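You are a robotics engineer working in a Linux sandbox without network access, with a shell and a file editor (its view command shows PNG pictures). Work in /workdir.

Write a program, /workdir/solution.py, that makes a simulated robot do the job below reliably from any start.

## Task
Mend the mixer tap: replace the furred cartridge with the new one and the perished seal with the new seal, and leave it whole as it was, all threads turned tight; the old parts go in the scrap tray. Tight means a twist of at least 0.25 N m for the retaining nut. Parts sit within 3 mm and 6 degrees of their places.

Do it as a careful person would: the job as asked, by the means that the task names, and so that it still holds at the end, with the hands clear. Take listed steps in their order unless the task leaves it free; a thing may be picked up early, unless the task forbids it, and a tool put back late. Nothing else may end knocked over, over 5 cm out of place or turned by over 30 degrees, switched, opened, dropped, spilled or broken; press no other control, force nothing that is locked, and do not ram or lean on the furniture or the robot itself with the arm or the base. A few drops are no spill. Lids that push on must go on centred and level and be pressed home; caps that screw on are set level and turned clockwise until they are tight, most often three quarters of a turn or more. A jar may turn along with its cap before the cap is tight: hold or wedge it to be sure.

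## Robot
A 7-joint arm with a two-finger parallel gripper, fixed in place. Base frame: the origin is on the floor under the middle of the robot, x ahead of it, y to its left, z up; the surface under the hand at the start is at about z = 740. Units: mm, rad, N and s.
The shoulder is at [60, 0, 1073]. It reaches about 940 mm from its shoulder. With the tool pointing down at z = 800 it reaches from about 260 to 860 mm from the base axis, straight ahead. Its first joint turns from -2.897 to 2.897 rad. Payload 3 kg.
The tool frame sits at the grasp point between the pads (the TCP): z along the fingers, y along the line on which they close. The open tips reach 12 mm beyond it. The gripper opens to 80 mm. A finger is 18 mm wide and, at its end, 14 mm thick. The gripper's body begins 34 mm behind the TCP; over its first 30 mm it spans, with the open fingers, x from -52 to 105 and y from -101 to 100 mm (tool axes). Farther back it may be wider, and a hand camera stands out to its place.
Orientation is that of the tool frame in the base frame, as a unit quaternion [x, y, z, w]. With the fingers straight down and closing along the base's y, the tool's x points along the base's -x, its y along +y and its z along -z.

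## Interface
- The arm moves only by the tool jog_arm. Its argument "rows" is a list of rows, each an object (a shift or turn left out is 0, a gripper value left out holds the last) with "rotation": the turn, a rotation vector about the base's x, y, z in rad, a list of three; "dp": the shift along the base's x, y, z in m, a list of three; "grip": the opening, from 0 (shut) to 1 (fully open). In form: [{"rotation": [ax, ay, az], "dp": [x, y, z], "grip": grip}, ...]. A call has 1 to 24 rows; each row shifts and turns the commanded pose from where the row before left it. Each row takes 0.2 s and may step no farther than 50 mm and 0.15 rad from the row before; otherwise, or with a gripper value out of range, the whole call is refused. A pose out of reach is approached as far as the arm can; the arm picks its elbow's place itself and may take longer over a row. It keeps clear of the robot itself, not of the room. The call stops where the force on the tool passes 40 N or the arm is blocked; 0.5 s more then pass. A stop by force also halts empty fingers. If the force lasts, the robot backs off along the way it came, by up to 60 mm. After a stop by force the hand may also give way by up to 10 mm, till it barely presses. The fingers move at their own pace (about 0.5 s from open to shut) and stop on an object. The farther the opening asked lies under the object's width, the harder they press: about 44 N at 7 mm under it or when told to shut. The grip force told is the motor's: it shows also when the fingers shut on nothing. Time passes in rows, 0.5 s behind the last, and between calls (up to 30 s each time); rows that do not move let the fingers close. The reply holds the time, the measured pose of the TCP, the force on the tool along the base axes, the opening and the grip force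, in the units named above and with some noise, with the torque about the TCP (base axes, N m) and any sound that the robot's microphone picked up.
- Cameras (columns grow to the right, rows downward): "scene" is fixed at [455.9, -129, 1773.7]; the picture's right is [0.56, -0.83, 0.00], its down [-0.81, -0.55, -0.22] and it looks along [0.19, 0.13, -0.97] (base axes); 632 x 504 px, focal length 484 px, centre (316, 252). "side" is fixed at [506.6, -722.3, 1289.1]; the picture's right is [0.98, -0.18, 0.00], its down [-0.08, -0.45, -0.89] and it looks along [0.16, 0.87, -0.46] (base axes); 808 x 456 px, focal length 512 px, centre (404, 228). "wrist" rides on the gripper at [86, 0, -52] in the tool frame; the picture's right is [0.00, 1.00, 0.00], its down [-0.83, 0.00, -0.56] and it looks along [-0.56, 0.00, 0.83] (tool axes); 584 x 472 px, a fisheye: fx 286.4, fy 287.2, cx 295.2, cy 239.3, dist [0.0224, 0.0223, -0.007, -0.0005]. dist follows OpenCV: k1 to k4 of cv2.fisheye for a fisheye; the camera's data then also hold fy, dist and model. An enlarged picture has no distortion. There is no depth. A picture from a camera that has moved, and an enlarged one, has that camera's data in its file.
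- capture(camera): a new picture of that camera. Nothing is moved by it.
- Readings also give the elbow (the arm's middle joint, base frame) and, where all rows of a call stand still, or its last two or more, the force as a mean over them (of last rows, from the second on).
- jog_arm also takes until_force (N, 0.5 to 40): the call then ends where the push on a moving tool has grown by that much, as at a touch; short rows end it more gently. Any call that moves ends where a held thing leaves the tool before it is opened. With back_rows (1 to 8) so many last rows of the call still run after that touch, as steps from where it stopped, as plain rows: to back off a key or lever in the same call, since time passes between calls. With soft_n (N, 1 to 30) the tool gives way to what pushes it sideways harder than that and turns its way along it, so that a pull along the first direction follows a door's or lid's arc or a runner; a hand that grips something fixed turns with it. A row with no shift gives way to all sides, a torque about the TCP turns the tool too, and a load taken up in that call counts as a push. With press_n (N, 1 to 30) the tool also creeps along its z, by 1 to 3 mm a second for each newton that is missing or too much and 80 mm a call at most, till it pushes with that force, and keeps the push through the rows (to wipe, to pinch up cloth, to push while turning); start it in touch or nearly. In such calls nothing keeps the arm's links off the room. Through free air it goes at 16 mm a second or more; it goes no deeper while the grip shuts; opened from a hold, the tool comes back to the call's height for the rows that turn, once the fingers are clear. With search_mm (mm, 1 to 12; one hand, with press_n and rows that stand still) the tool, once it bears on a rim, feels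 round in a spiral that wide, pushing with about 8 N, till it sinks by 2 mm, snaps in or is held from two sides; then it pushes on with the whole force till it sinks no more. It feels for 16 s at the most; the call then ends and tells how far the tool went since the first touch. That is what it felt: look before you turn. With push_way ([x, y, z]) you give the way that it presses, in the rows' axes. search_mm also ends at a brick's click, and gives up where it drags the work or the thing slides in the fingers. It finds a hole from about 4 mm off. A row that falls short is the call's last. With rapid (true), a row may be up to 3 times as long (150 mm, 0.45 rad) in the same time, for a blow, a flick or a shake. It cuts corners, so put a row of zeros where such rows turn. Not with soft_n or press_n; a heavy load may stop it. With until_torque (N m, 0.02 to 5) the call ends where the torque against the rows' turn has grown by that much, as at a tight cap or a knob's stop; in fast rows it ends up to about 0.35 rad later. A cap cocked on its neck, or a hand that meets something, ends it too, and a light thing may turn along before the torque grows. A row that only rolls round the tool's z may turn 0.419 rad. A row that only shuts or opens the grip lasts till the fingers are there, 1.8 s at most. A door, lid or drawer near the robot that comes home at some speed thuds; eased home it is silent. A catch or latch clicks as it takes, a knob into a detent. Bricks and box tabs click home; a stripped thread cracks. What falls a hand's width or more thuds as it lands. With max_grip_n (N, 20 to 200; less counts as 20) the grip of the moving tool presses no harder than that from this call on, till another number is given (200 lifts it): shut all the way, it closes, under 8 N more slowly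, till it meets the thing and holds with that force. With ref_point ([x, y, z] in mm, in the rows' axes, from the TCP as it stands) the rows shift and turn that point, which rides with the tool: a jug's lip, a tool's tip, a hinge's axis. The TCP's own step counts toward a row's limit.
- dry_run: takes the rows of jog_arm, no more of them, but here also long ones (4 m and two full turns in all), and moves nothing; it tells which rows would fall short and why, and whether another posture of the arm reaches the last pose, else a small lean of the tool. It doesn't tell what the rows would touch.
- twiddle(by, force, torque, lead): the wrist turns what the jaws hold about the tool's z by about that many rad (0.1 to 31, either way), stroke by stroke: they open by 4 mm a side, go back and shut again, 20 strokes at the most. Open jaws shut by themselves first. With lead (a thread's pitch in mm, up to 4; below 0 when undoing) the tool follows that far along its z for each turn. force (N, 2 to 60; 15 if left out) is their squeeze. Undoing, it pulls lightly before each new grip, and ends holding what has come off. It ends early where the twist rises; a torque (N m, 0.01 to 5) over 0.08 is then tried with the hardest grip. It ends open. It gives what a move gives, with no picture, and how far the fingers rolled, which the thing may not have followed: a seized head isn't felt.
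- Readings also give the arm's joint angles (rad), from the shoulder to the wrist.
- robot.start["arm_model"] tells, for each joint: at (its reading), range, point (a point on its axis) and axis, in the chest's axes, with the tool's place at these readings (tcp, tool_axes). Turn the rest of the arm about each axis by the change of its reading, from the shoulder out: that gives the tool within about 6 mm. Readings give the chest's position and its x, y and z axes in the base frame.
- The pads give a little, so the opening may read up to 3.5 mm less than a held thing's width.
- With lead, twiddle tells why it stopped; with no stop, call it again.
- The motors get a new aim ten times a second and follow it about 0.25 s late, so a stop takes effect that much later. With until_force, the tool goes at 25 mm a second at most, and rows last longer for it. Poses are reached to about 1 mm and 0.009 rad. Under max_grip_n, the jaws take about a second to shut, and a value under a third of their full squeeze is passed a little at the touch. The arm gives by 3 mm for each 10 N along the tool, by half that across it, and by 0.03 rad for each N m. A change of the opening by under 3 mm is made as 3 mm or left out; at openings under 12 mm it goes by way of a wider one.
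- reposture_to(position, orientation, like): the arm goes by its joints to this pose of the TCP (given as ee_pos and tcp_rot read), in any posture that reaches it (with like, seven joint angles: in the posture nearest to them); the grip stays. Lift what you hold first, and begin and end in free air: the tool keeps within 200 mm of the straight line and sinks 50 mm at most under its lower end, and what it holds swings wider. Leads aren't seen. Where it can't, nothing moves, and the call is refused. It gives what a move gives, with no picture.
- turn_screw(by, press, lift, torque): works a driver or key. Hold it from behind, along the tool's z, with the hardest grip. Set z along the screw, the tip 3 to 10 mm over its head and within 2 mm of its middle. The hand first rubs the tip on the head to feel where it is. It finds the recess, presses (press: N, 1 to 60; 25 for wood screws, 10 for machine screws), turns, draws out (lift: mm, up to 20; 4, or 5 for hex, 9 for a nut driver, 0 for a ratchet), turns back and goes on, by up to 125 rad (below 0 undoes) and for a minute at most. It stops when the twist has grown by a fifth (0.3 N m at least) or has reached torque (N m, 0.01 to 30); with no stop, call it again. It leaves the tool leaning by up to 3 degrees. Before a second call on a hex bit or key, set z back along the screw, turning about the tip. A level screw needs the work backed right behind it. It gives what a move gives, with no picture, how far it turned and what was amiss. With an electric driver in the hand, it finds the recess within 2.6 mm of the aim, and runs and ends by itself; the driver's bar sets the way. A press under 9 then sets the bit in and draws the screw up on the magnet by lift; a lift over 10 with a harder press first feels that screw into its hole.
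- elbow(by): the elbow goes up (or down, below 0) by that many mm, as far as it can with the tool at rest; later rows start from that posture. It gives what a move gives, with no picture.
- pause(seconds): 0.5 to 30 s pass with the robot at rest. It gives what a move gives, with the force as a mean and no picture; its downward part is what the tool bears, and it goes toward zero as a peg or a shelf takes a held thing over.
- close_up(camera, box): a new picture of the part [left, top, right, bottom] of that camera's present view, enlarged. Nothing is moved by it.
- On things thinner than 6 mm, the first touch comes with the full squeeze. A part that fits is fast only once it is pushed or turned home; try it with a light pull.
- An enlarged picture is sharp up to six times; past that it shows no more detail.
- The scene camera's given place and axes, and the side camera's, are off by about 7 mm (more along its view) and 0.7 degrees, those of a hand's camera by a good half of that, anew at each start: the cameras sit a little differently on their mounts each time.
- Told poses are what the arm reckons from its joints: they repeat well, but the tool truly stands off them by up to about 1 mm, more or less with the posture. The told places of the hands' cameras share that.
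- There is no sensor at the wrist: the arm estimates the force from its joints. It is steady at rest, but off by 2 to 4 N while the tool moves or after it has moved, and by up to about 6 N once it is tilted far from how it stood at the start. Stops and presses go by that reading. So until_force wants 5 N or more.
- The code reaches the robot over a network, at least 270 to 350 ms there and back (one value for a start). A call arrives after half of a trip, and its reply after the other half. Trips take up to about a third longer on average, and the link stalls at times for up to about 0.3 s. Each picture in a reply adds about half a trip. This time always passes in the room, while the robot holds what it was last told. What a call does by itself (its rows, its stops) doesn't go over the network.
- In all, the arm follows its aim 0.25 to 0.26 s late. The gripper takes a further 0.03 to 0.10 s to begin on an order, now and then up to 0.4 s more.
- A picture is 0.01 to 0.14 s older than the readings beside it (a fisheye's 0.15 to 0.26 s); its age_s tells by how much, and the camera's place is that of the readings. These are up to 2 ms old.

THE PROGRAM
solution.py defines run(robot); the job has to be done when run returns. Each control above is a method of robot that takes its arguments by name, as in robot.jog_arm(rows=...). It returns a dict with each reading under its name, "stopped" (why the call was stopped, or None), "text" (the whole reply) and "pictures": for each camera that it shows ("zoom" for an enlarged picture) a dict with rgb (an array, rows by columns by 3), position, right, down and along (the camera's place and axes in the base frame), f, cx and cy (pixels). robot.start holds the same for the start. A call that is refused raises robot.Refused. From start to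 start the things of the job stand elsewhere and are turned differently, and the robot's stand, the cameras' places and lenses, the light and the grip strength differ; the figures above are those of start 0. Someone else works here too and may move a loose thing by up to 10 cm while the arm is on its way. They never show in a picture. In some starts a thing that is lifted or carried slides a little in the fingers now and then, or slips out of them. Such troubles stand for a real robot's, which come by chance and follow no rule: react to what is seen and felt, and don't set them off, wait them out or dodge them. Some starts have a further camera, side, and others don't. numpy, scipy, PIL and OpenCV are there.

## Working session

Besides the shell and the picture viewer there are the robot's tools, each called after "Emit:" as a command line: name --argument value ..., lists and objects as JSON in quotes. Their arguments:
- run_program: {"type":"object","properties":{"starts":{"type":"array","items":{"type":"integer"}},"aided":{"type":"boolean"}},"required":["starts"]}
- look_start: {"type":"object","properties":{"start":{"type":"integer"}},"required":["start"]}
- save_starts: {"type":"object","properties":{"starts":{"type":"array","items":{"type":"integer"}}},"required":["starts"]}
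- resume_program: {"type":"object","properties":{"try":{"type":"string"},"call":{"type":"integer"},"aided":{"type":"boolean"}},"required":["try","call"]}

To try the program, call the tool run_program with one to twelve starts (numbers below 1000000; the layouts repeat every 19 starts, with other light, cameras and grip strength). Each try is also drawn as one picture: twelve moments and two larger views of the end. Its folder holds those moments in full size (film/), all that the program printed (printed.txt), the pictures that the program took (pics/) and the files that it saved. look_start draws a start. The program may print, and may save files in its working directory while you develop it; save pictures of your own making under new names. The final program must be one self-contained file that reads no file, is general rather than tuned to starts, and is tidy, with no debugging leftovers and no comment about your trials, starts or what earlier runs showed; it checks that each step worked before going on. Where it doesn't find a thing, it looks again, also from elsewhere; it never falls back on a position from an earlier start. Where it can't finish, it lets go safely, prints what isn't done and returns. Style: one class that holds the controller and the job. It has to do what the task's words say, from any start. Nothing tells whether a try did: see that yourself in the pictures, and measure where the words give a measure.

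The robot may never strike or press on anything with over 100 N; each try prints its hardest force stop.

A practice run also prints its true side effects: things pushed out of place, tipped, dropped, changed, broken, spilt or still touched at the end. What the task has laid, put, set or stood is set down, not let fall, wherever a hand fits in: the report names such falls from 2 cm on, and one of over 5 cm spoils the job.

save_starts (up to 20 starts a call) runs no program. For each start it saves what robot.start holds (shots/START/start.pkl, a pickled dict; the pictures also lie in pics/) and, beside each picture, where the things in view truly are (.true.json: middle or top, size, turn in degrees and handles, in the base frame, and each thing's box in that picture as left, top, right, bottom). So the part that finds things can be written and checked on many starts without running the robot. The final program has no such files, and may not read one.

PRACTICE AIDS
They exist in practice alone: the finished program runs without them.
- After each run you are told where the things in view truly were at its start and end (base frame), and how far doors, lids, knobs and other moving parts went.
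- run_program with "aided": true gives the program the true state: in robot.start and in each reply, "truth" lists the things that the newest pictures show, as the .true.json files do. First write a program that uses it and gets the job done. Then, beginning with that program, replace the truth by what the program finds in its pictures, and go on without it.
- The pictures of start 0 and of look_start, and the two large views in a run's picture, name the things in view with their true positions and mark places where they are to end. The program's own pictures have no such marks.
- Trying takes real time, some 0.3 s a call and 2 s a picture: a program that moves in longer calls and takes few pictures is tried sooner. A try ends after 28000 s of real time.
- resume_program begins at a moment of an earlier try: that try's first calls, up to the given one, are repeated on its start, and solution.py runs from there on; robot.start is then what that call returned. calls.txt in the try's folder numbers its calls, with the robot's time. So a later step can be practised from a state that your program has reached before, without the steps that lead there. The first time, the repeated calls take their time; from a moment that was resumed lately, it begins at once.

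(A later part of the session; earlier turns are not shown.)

Emit:
run_program --starts '[43,44,45,46,47,48,49,50,51,52,53,54]'

```text
start 43: the program ran to its end; ended at 968 s after 337 calls; force stops 0; side effects: none; picture: runs/037_start43/film.png
truly, at the start (base frame, mm): new cartridge middle [672.0, 29.0, 776.0], turned 79.0 degrees; new seal middle [636.0, -274.0, 765.0], turned -103.0 degrees; trim dome middle [788.0, -10.0, 873.0], turned -90.0 degrees; mixer handle middle [759.0, -10.0, 902.0], turned -90.0 degrees; scrap top [736.0, 213.0, 744.0], turned -53.0 degrees; spares block middle [643.0, -246.0, 753.0], turned -103.0 degrees
truly, at the end (base frame, mm): new cartridge middle [788.0, -10.0, 870.0], turned 151.0 degrees; new seal middle [788.0, -10.0, 872.0], turned -105.0 degrees; trim dome middle [788.0, -10.0, 873.0], turned -105.0 degrees; mixer handle middle [759.0, -10.0, 902.0], turned -90.0 degrees; furred cartridge middle [747.0, 197.0, 780.0], turned -83.0 degrees; perished seal middle [723.0, 229.0, 746.0], turned -113.0 degrees; scrap top [737.0, 213.0, 744.0], turned -53.0 degrees; scrap tray middle [737.0, 213.0, 754.0], turned -53.0 degrees
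Setback: the retaining nut slipped out of the fingers.
Setback: the fingers met something on the way to the trim dome.
The tap is mended.

start 44: the program ran to its end; ended at 868 s after 306 calls; force stops 0; side effects: none; picture: runs/037_start44/film.png
truly, at the start (base frame, mm): new cartridge middle [642.0, -250.0, 776.0], turned -114.0 degrees; new seal middle [629.0, -142.0, 765.0], turned -81.0 degrees; trim dome middle [738.0, 140.0, 873.0], turned -90.0 degrees; mixer handle middle [709.0, 140.0, 902.0], turned -90.0 degrees; scrap top [805.0, 388.0, 744.0], turned -74.0 degrees; spares block middle [625.0, -114.0, 753.0], turned -81.0 degrees
truly, at the end (base frame, mm): new cartridge middle [737.0, 140.0, 870.0], turned -121.0 degrees; new seal middle [738.0, 140.0, 872.0], turned -64.0 degrees; trim dome middle [738.0, 140.0, 873.0], turned -90.0 degrees; mixer handle middle [709.0, 140.0, 902.0], turned -91.0 degrees; furred cartridge middle [815.0, 355.0, 780.0], turned -73.0 degrees; perished seal middle [804.0, 388.0, 746.0], turned -58.0 degrees; scrap top [806.0, 389.0, 744.0], turned -74.0 degrees
The tap is mended.

start 45: the program ran to its end; ended at 861 s after 298 calls; force stops 0; side effects: none; picture: runs/037_start45/film.png
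truly, at the start (base frame, mm): new cartridge middle [745.0, -160.0, 776.0], turned 80.0 degrees; new seal middle [543.0, -220.0, 765.0], turned -114.0 degrees; trim dome middle [688.0, 40.0, 873.0], turned -90.0 degrees; mixer handle middle [659.0, 40.0, 902.0], turned -90.0 degrees; scrap top [638.0, 278.0, 744.0], turned -113.0 degrees
truly, at the end (base frame, mm): new cartridge middle [688.0, 39.0, 870.0], turned 79.0 degrees; new seal middle [688.0, 39.0, 872.0], turned -113.0 degrees; trim dome middle [688.0, 40.0, 873.0], turned -90.0 degrees; mixer handle middle [659.0, 40.0, 902.0], turned -90.0 degrees; furred cartridge middle [646.0, 298.0, 780.0], turned -83.0 degrees; perished seal middle [632.0, 263.0, 746.0], turned -53.0 degrees; scrap top [639.0, 278.0, 744.0], turned -113.0 degrees; scrap tray middle [639.0, 278.0, 754.0], turned -113.0 degrees
The tap is mended.

start 46: the program ran to its end; ended at 918 s after 307 calls; force stops 0; side effects: none; picture: runs/037_start46/film.png
truly, at the start (base frame, mm): new cartridge middle [503.0, -7.0, 776.0], turned -5.0 degrees; new seal middle [633.0, -157.0, 765.0], turned -99.0 degrees; trim dome middle [688.0, 40.0, 873.0], turned -90.0 degrees; mixer handle middle [659.0, 40.0, 902.0], turned -90.0 degrees; scrap top [600.0, 290.0, 744.0], turned -106.0 degrees
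truly, at the end (base frame, mm): new cartridge middle [688.0, 40.0, 870.0], turned -2.0 degrees; new seal middle [688.0, 39.0, 872.0], turned -101.0 degrees; trim dome middle [688.0, 40.0, 873.0], turned -90.0 degrees; mixer handle middle [659.0, 40.0, 902.0], turned -90.0 degrees; furred cartridge middle [607.0, 305.0, 780.0], turned -76.0 degrees; perished seal middle [594.0, 270.0, 746.0], turned -46.0 degrees; scrap top [602.0, 288.0, 744.0], turned -106.0 degrees; scrap tray middle [602.0, 288.0, 754.0], turned -106.0 degrees
The tap is mended.

start 47: the program ran to its end; ended at 825 s after 295 calls; force stops 0; side effects: none; picture: runs/037_start47/film.png
truly, at the start (base frame, mm): new cartridge middle [784.0, -3.0, 776.0], turned 177.0 degrees; new seal middle [722.0, -155.0, 765.0], turned -84.0 degrees; trim dome middle [788.0, 140.0, 873.0], turned -90.0 degrees; mixer handle middle [759.0, 140.0, 902.0], turned -90.0 degrees; scrap top [777.0, 368.0, 744.0], turned -105.0 degrees
truly, at the end (base frame, mm): new cartridge middle [788.0, 139.0, 870.0], turned 176.0 degrees; new seal middle [788.0, 140.0, 872.0], turned -84.0 degrees; trim dome middle [788.0, 140.0, 873.0], turned -104.0 degrees; mixer handle middle [759.0, 140.0, 902.0], turned -90.0 degrees; furred cartridge middle [768.0, 336.0, 780.0], turned -75.0 degrees; perished seal middle [760.0, 372.0, 746.0], turned -105.0 degrees; scrap top [778.0, 368.0, 744.0], turned -105.0 degrees
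The tap is mended.

start 48: the program ran to its end; ended at 853 s after 301 calls; force stops 0; side effects: none; picture: runs/037_start48/film.png
truly, at the start (base frame, mm): new cartridge middle [738.0, 31.0, 776.0], turned 130.0 degrees; new seal middle [711.0, -101.0, 765.0], turned -75.0 degrees; trim dome middle [738.0, 140.0, 873.0], turned -90.0 degrees; mixer handle middle [709.0, 140.0, 902.0], turned -90.0 degrees; scrap top [689.0, 365.0, 744.0], turned -74.0 degrees
truly, at the end (base frame, mm): new cartridge middle [739.0, 140.0, 870.0], turned 56.0 degrees; new seal middle [739.0, 140.0, 872.0], turned -74.0 degrees; trim dome middle [738.0, 140.0, 873.0], turned -90.0 degrees; mixer handle middle [709.0, 140.0, 902.0], turned -90.0 degrees; furred cartridge middle [694.0, 348.0, 780.0], turned -104.0 degrees; perished seal middle [683.0, 383.0, 746.0], turned -134.0 degrees; scrap top [690.0, 365.0, 744.0], turned -74.0 degrees; scrap tray middle [690.0, 365.0, 754.0], turned -74.0 degrees
The tap is mended.

start 49: the program ran to its end; ended at 854 s after 301 calls; force stops 0; side effects: none; picture: runs/037_start49/film.png
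truly, at the start (base frame, mm): new cartridge middle [580.0, 108.0, 776.0], turned 78.0 degrees; new seal middle [687.0, -102.0, 765.0], turned -64.0 degrees; trim dome middle [788.0, 90.0, 873.0], turned -90.0 degrees; mixer handle middle [759.0, 90.0, 902.0], turned -90.0 degrees; scrap top [744.0, 279.0, 744.0], turned -74.0 degrees; spares block middle [675.0, -76.0, 753.0], turned -64.0 degrees
truly, at the end (base frame, mm): new cartridge middle [788.0, 90.0, 870.0], turned 78.0 degrees; new seal middle [788.0, 90.0, 872.0], turned -65.0 degrees; trim dome middle [788.0, 90.0, 873.0], turned -90.0 degrees; mixer handle middle [759.0, 90.0, 902.0], turned -91.0 degrees; furred cartridge middle [738.0, 297.0, 780.0], turned -104.0 degrees; perished seal middle [748.0, 263.0, 746.0], turned -134.0 degrees; scrap top [744.0, 279.0, 744.0], turned -74.0 degrees; scrap tray middle [744.0, 279.0, 754.0], turned -74.0 degrees
The tap is mended.

start 50: the program ran to its end; ended at 960 s after 319 calls; force stops 0; side effects: none; picture: runs/037_start50/film.png
truly, at the start (base frame, mm): new cartridge middle [773.0, 12.0, 776.0], turned 78.0 degrees; new seal middle [787.0, -163.0, 765.0], turned -82.0 degrees; trim dome middle [788.0, 140.0, 873.0], turned -90.0 degrees; mixer handle middle [759.0, 140.0, 902.0], turned -90.0 degrees; scrap top [680.0, 292.0, 744.0], turned -62.0 degrees
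truly, at the end (base frame, mm): new cartridge middle [788.0, 140.0, 870.0], turned 21.0 degrees; new seal middle [788.0, 140.0, 872.0], turned -77.0 degrees; trim dome middle [788.0, 140.0, 873.0], turned -91.0 degrees; mixer handle middle [759.0, 140.0, 902.0], turned -90.0 degrees; furred cartridge middle [690.0, 279.0, 780.0], turned -93.0 degrees; perished seal middle [673.0, 311.0, 746.0], turned -122.0 degrees; scrap top [683.0, 295.0, 744.0], turned -62.0 degrees; scrap tray middle [683.0, 295.0, 754.0], turned -62.0 degrees
Setback: the fingers met something on the way to the trim dome.
The tap is mended.

start 51: the program ran to its end; ended at 1003 s after 355 calls; force stops 0; side effects: none; picture: runs/037_start51/film.png
truly, at the start (base frame, mm): new cartridge middle [625.0, -199.0, 776.0], turned 9.0 degrees; new seal middle [663.0, -98.0, 765.0], turned -106.0 degrees; trim dome middle [738.0, 90.0, 873.0], turned -90.0 degrees; mixer handle middle [709.0, 90.0, 902.0], turned -90.0 degrees; scrap top [715.0, 325.0, 744.0], turned -92.0 degrees; spares block middle [671.0, -71.0, 753.0], turned -106.0 degrees
truly, at the end (base frame, mm): new cartridge middle [737.0, 90.0, 870.0], turned 10.0 degrees; new seal middle [737.0, 90.0, 872.0], turned -106.0 degrees; trim dome middle [738.0, 90.0, 873.0], turned -90.0 degrees; mixer handle middle [709.0, 90.0, 902.0], turned -89.0 degrees; furred cartridge middle [714.0, 308.0, 780.0], turned -92.0 degrees; perished seal middle [718.0, 344.0, 746.0], turned -16.0 degrees; scrap top [716.0, 325.0, 744.0], turned -92.0 degrees; scrap tray middle [716.0, 325.0, 754.0], turned -92.0 degrees
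Setback: the retaining nut slipped out of the fingers.
The tap is mended.

start 52: the program ran to its end; ended at 854 s after 296 calls; force stops 0; side effects: none; picture: runs/037_start52/film.png
truly, at the start (base frame, mm): new cartridge middle [762.0, -455.0, 776.0], turned -84.0 degrees; new seal middle [436.0, -536.0, 765.0], turned -121.0 degrees; trim dome middle [656.0, -458.0, 873.0], turned -135.0 degrees; mixer handle middle [636.0, -438.0, 902.0], turned -135.0 degrees; scrap top [744.0, -324.0, 744.0], turned -121.0 degrees
truly, at the end (base frame, mm): new cartridge middle [657.0, -458.0, 870.0], turned -99.0 degrees; new seal middle [657.0, -458.0, 872.0], turned -120.0 degrees; trim dome middle [656.0, -458.0, 873.0], turned -120.0 degrees; mixer handle middle [636.0, -438.0, 902.0], turned -135.0 degrees; furred cartridge middle [754.0, -310.0, 780.0], turned -121.0 degrees; perished seal middle [736.0, -338.0, 746.0], turned 179.0 degrees; scrap top [745.0, -324.0, 744.0], turned -121.0 degrees
The tap is mended.

start 53: the program ran to its end; ended at 879 s after 301 calls; force stops 0; side effects: none; picture: runs/037_start53/film.png
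truly, at the start (base frame, mm): new cartridge middle [859.0, -23.0, 776.0], turned 24.0 degrees; new seal middle [732.0, -131.0, 765.0], turned -77.0 degrees; trim dome middle [738.0, 140.0, 873.0], turned -90.0 degrees; mixer handle middle [709.0, 140.0, 902.0], turned -90.0 degrees; scrap top [628.0, 323.0, 744.0], turned -74.0 degrees
truly, at the end (base frame, mm): new cartridge middle [738.0, 140.0, 870.0], turned 26.0 degrees; new seal middle [739.0, 141.0, 872.0], turned -76.0 degrees; trim dome middle [738.0, 140.0, 873.0], turned -89.0 degrees; mixer handle middle [709.0, 140.0, 902.0], turned -90.0 degrees; furred cartridge middle [636.0, 288.0, 780.0], turned -104.0 degrees; perished seal middle [620.0, 338.0, 746.0], turned -134.0 degrees; scrap top [626.0, 321.0, 744.0], turned -74.0 degrees; scrap tray middle [626.0, 321.0, 754.0], turned -74.0 degrees
The tap is mended.

start 54: the program ran to its end; ended at 870 s after 299 calls; force stops 0; side effects: none; picture: runs/037_start54/film.png
truly, at the start (base frame, mm): new cartridge middle [789.0, -127.0, 776.0], turned -63.0 degrees; new seal middle [663.0, -205.0, 765.0], turned -75.0 degrees; trim dome middle [788.0, 90.0, 873.0], turned -90.0 degrees; mixer handle middle [759.0, 90.0, 902.0], turned -90.0 degrees; scrap top [801.0, 299.0, 744.0], turned -94.0 degrees; spares block middle [655.0, -178.0, 753.0], turned -75.0 degrees
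truly, at the end (base frame, mm): new cartridge middle [788.0, 89.0, 870.0], turned -55.0 degrees; new seal middle [789.0, 89.0, 872.0], turned -73.0 degrees; trim dome middle [788.0, 90.0, 873.0], turned -90.0 degrees; mixer handle middle [759.0, 90.0, 902.0], turned -90.0 degrees; furred cartridge middle [799.0, 261.0, 780.0], turned -93.0 degrees; perished seal middle [805.0, 295.0, 746.0], turned -93.0 degrees; scrap top [801.0, 295.0, 744.0], turned -94.0 degrees
The tap is mended.
```

```bash
cd /workdir; python3 - <<'EOF'
import glob,os
from PIL import Image, ImageDraw
def pics(d):
    calls=[l.split() for l in open(d+'/calls.txt')]
    files=sorted(f for f in glob.glob(d+'/pics/*.png') if not os.path.basename(f).startswith('000'))
    idx=[i for i,c in enumerate(calls) if c[3] in('capture','close_up')]
    assert len(idx)==len(files),(d,len(idx),len(files))
    return calls,list(zip(idx,files))
runs=sorted(glob.glob('runs/036_*')+glob.glob('runs/037_*'))
W=210; im=Image.new('RGB',(W*6,W*4))
for k,d in enumerate(runs):
    calls,p=pics(d); last=max(i for i,c in enumerate(calls) if c[3]=='twiddle')
    f=next(f for i,f in p if i>last)
    q=Image.open(f).convert('RGB'); q.thumbnail((W,W)); ImageDraw.Draw(q).text((4,4),d[-2:],fill=(0,255,0)); im.paste(q,(k%6*W,k//6*W))
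im.save('tmp/nuts.png')
W=300; im=Image.new('RGB',(W*5,W*2))
for r,d in enumerate(['runs/037_start43','runs/037_start50']):
    calls,p=pics(d); last=max(i for i,c in enumerate(calls) if c[3]=='twiddle')
    after=[f for i,f in p if i>last]; print([os.path.basename(f) for f in after])
    for k,f in enumerate(after[1:6]):
        q=Image.open(f).convert('RGB'); q.thumbnail((W,W)); ImageDraw.Draw(q).text((4,4),d[-2:]+' '+os.path.basename(f),fill=(0,255,0)); im.paste(q,(k*W,r*W))
im.save('tmp/domes.png')
EOF
```

```text
['304_zoom.png', '307_zoom.png', '313_zoom.png', '316_zoom.png', '320_wrist.png', '323_zoom.png', '326_zoom.png', '338_zoom.png', '346_zoom.png', '349_zoom.png', '361_zoom.png', '369_zoom.png', '372_wrist.png', '375_zoom.png', '378_zoom.png']
['282_zoom.png', '285_zoom.png', '292_zoom.png', '295_zoom.png', '298_wrist.png', '301_zoom.png', '305_zoom.png', '316_zoom.png', '325_zoom.png', '328_zoom.png', '339_zoom.png', '350_zoom.png', '353_wrist.png', '356_zoom.png', '359_zoom.png']
```

View /workdir/tmp/nuts.png

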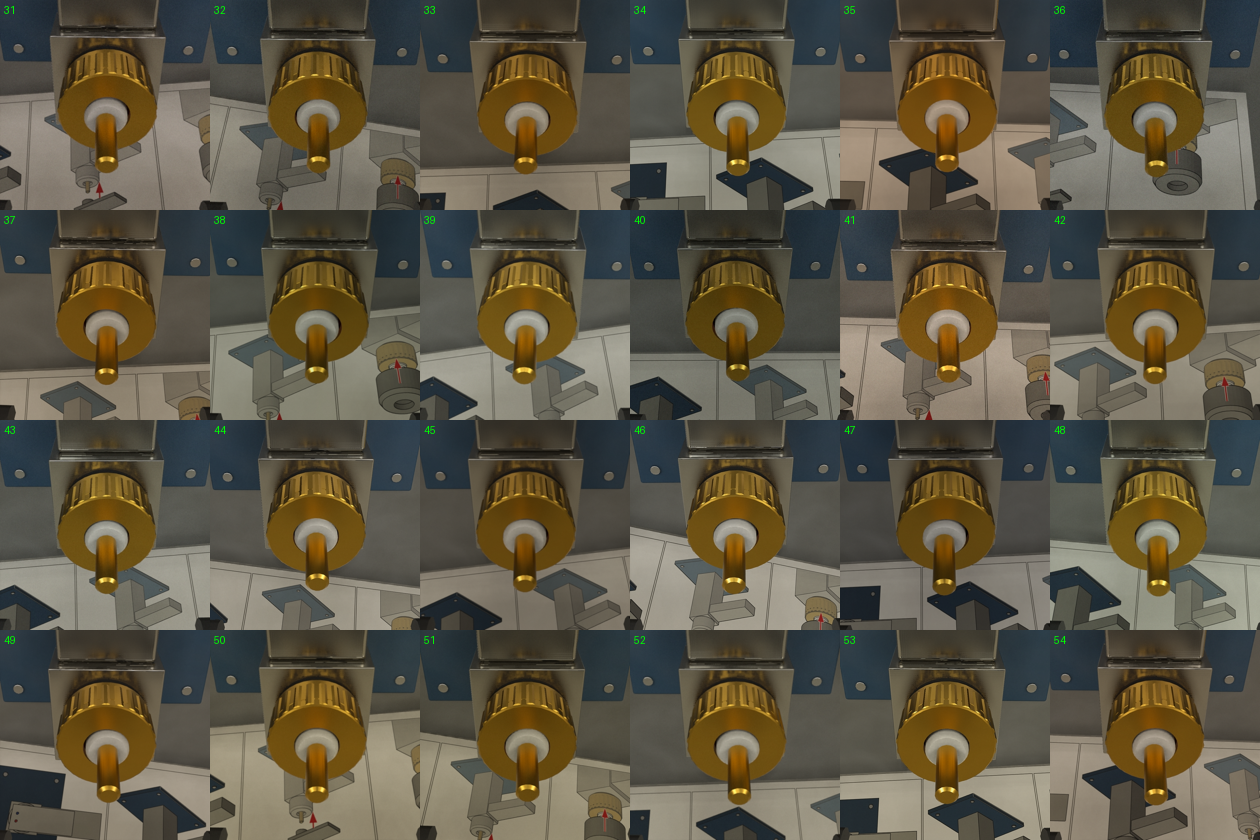

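View /workdir/tmp/domes.png

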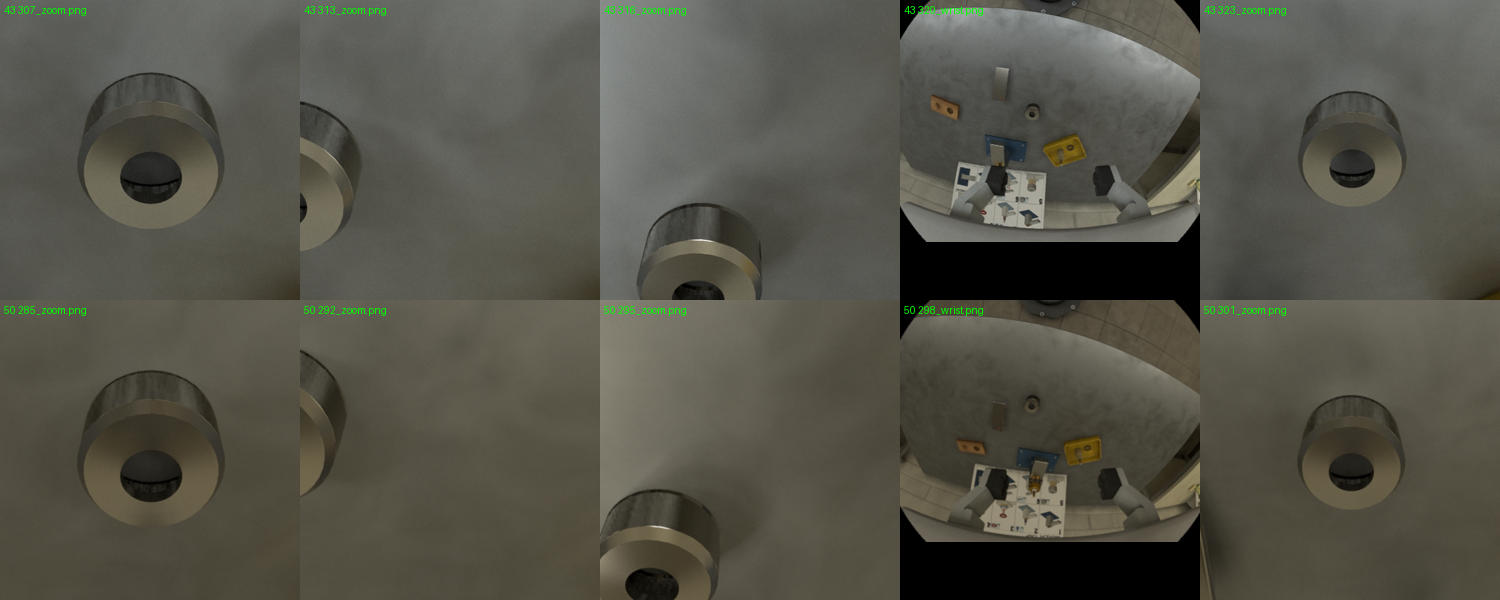

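```bash
cd /workdir; cmp solution.py runs/036_start31/solution.py && cmp solution.py runs/037_start54/solution.py && echo "solution.py is the file that ran"; cat runs/036_*/printed.txt runs/037_*/printed.txt | sort | uniq -c; grep -l Setback runs/036_*/printed.txt runs/037_*/printed.txt; echo; for s in 23 26; do echo "earlier version, start $s:"; sort runs/024_start$s/printed.txt | uniq -c | cut -c1-110; done
```

```text
solution.py is the file that ran
      2 Setback: the fingers met something on the way to the trim dome.
      1 Setback: the fingers missed the retaining nut.
      1 Setback: the handle slipped out of the fingers.
      3 Setback: the retaining nut slipped out of the fingers.
     24 The tap is mended.
runs/036_start31/printed.txt
runs/036_start40/printed.txt
runs/037_start43/printed.txt
runs/037_start50/printed.txt
runs/037_start51/printed.txt

earlier version, start 23:
      1 Looking for the new cartridge.
      1 Looking for the retaining nut.
      1 Not done: fit the retaining nut, tighten the retaining nut, fit the trim dome, fit the handle, check t
      1 Setback: the fingers met something on the way to the retaining nut.
      6 Setback: the hand can't get at the retaining nut.
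      1 Setback: the retaining nut slipped out of the fingers.
earlier version, start 26:
      1 Looking for the new cartridge.
      1 Looking for the retaining nut.
      7 Looking for the trim dome.
      1 Not done: fit the trim dome, fit the handle, check the scrap tray.
      1 Setback: the fingers missed the trim dome.
      1 Setback: the retaining nut slipped out of the fingers.
      7 Setback: there is no clear way for the hand.
```

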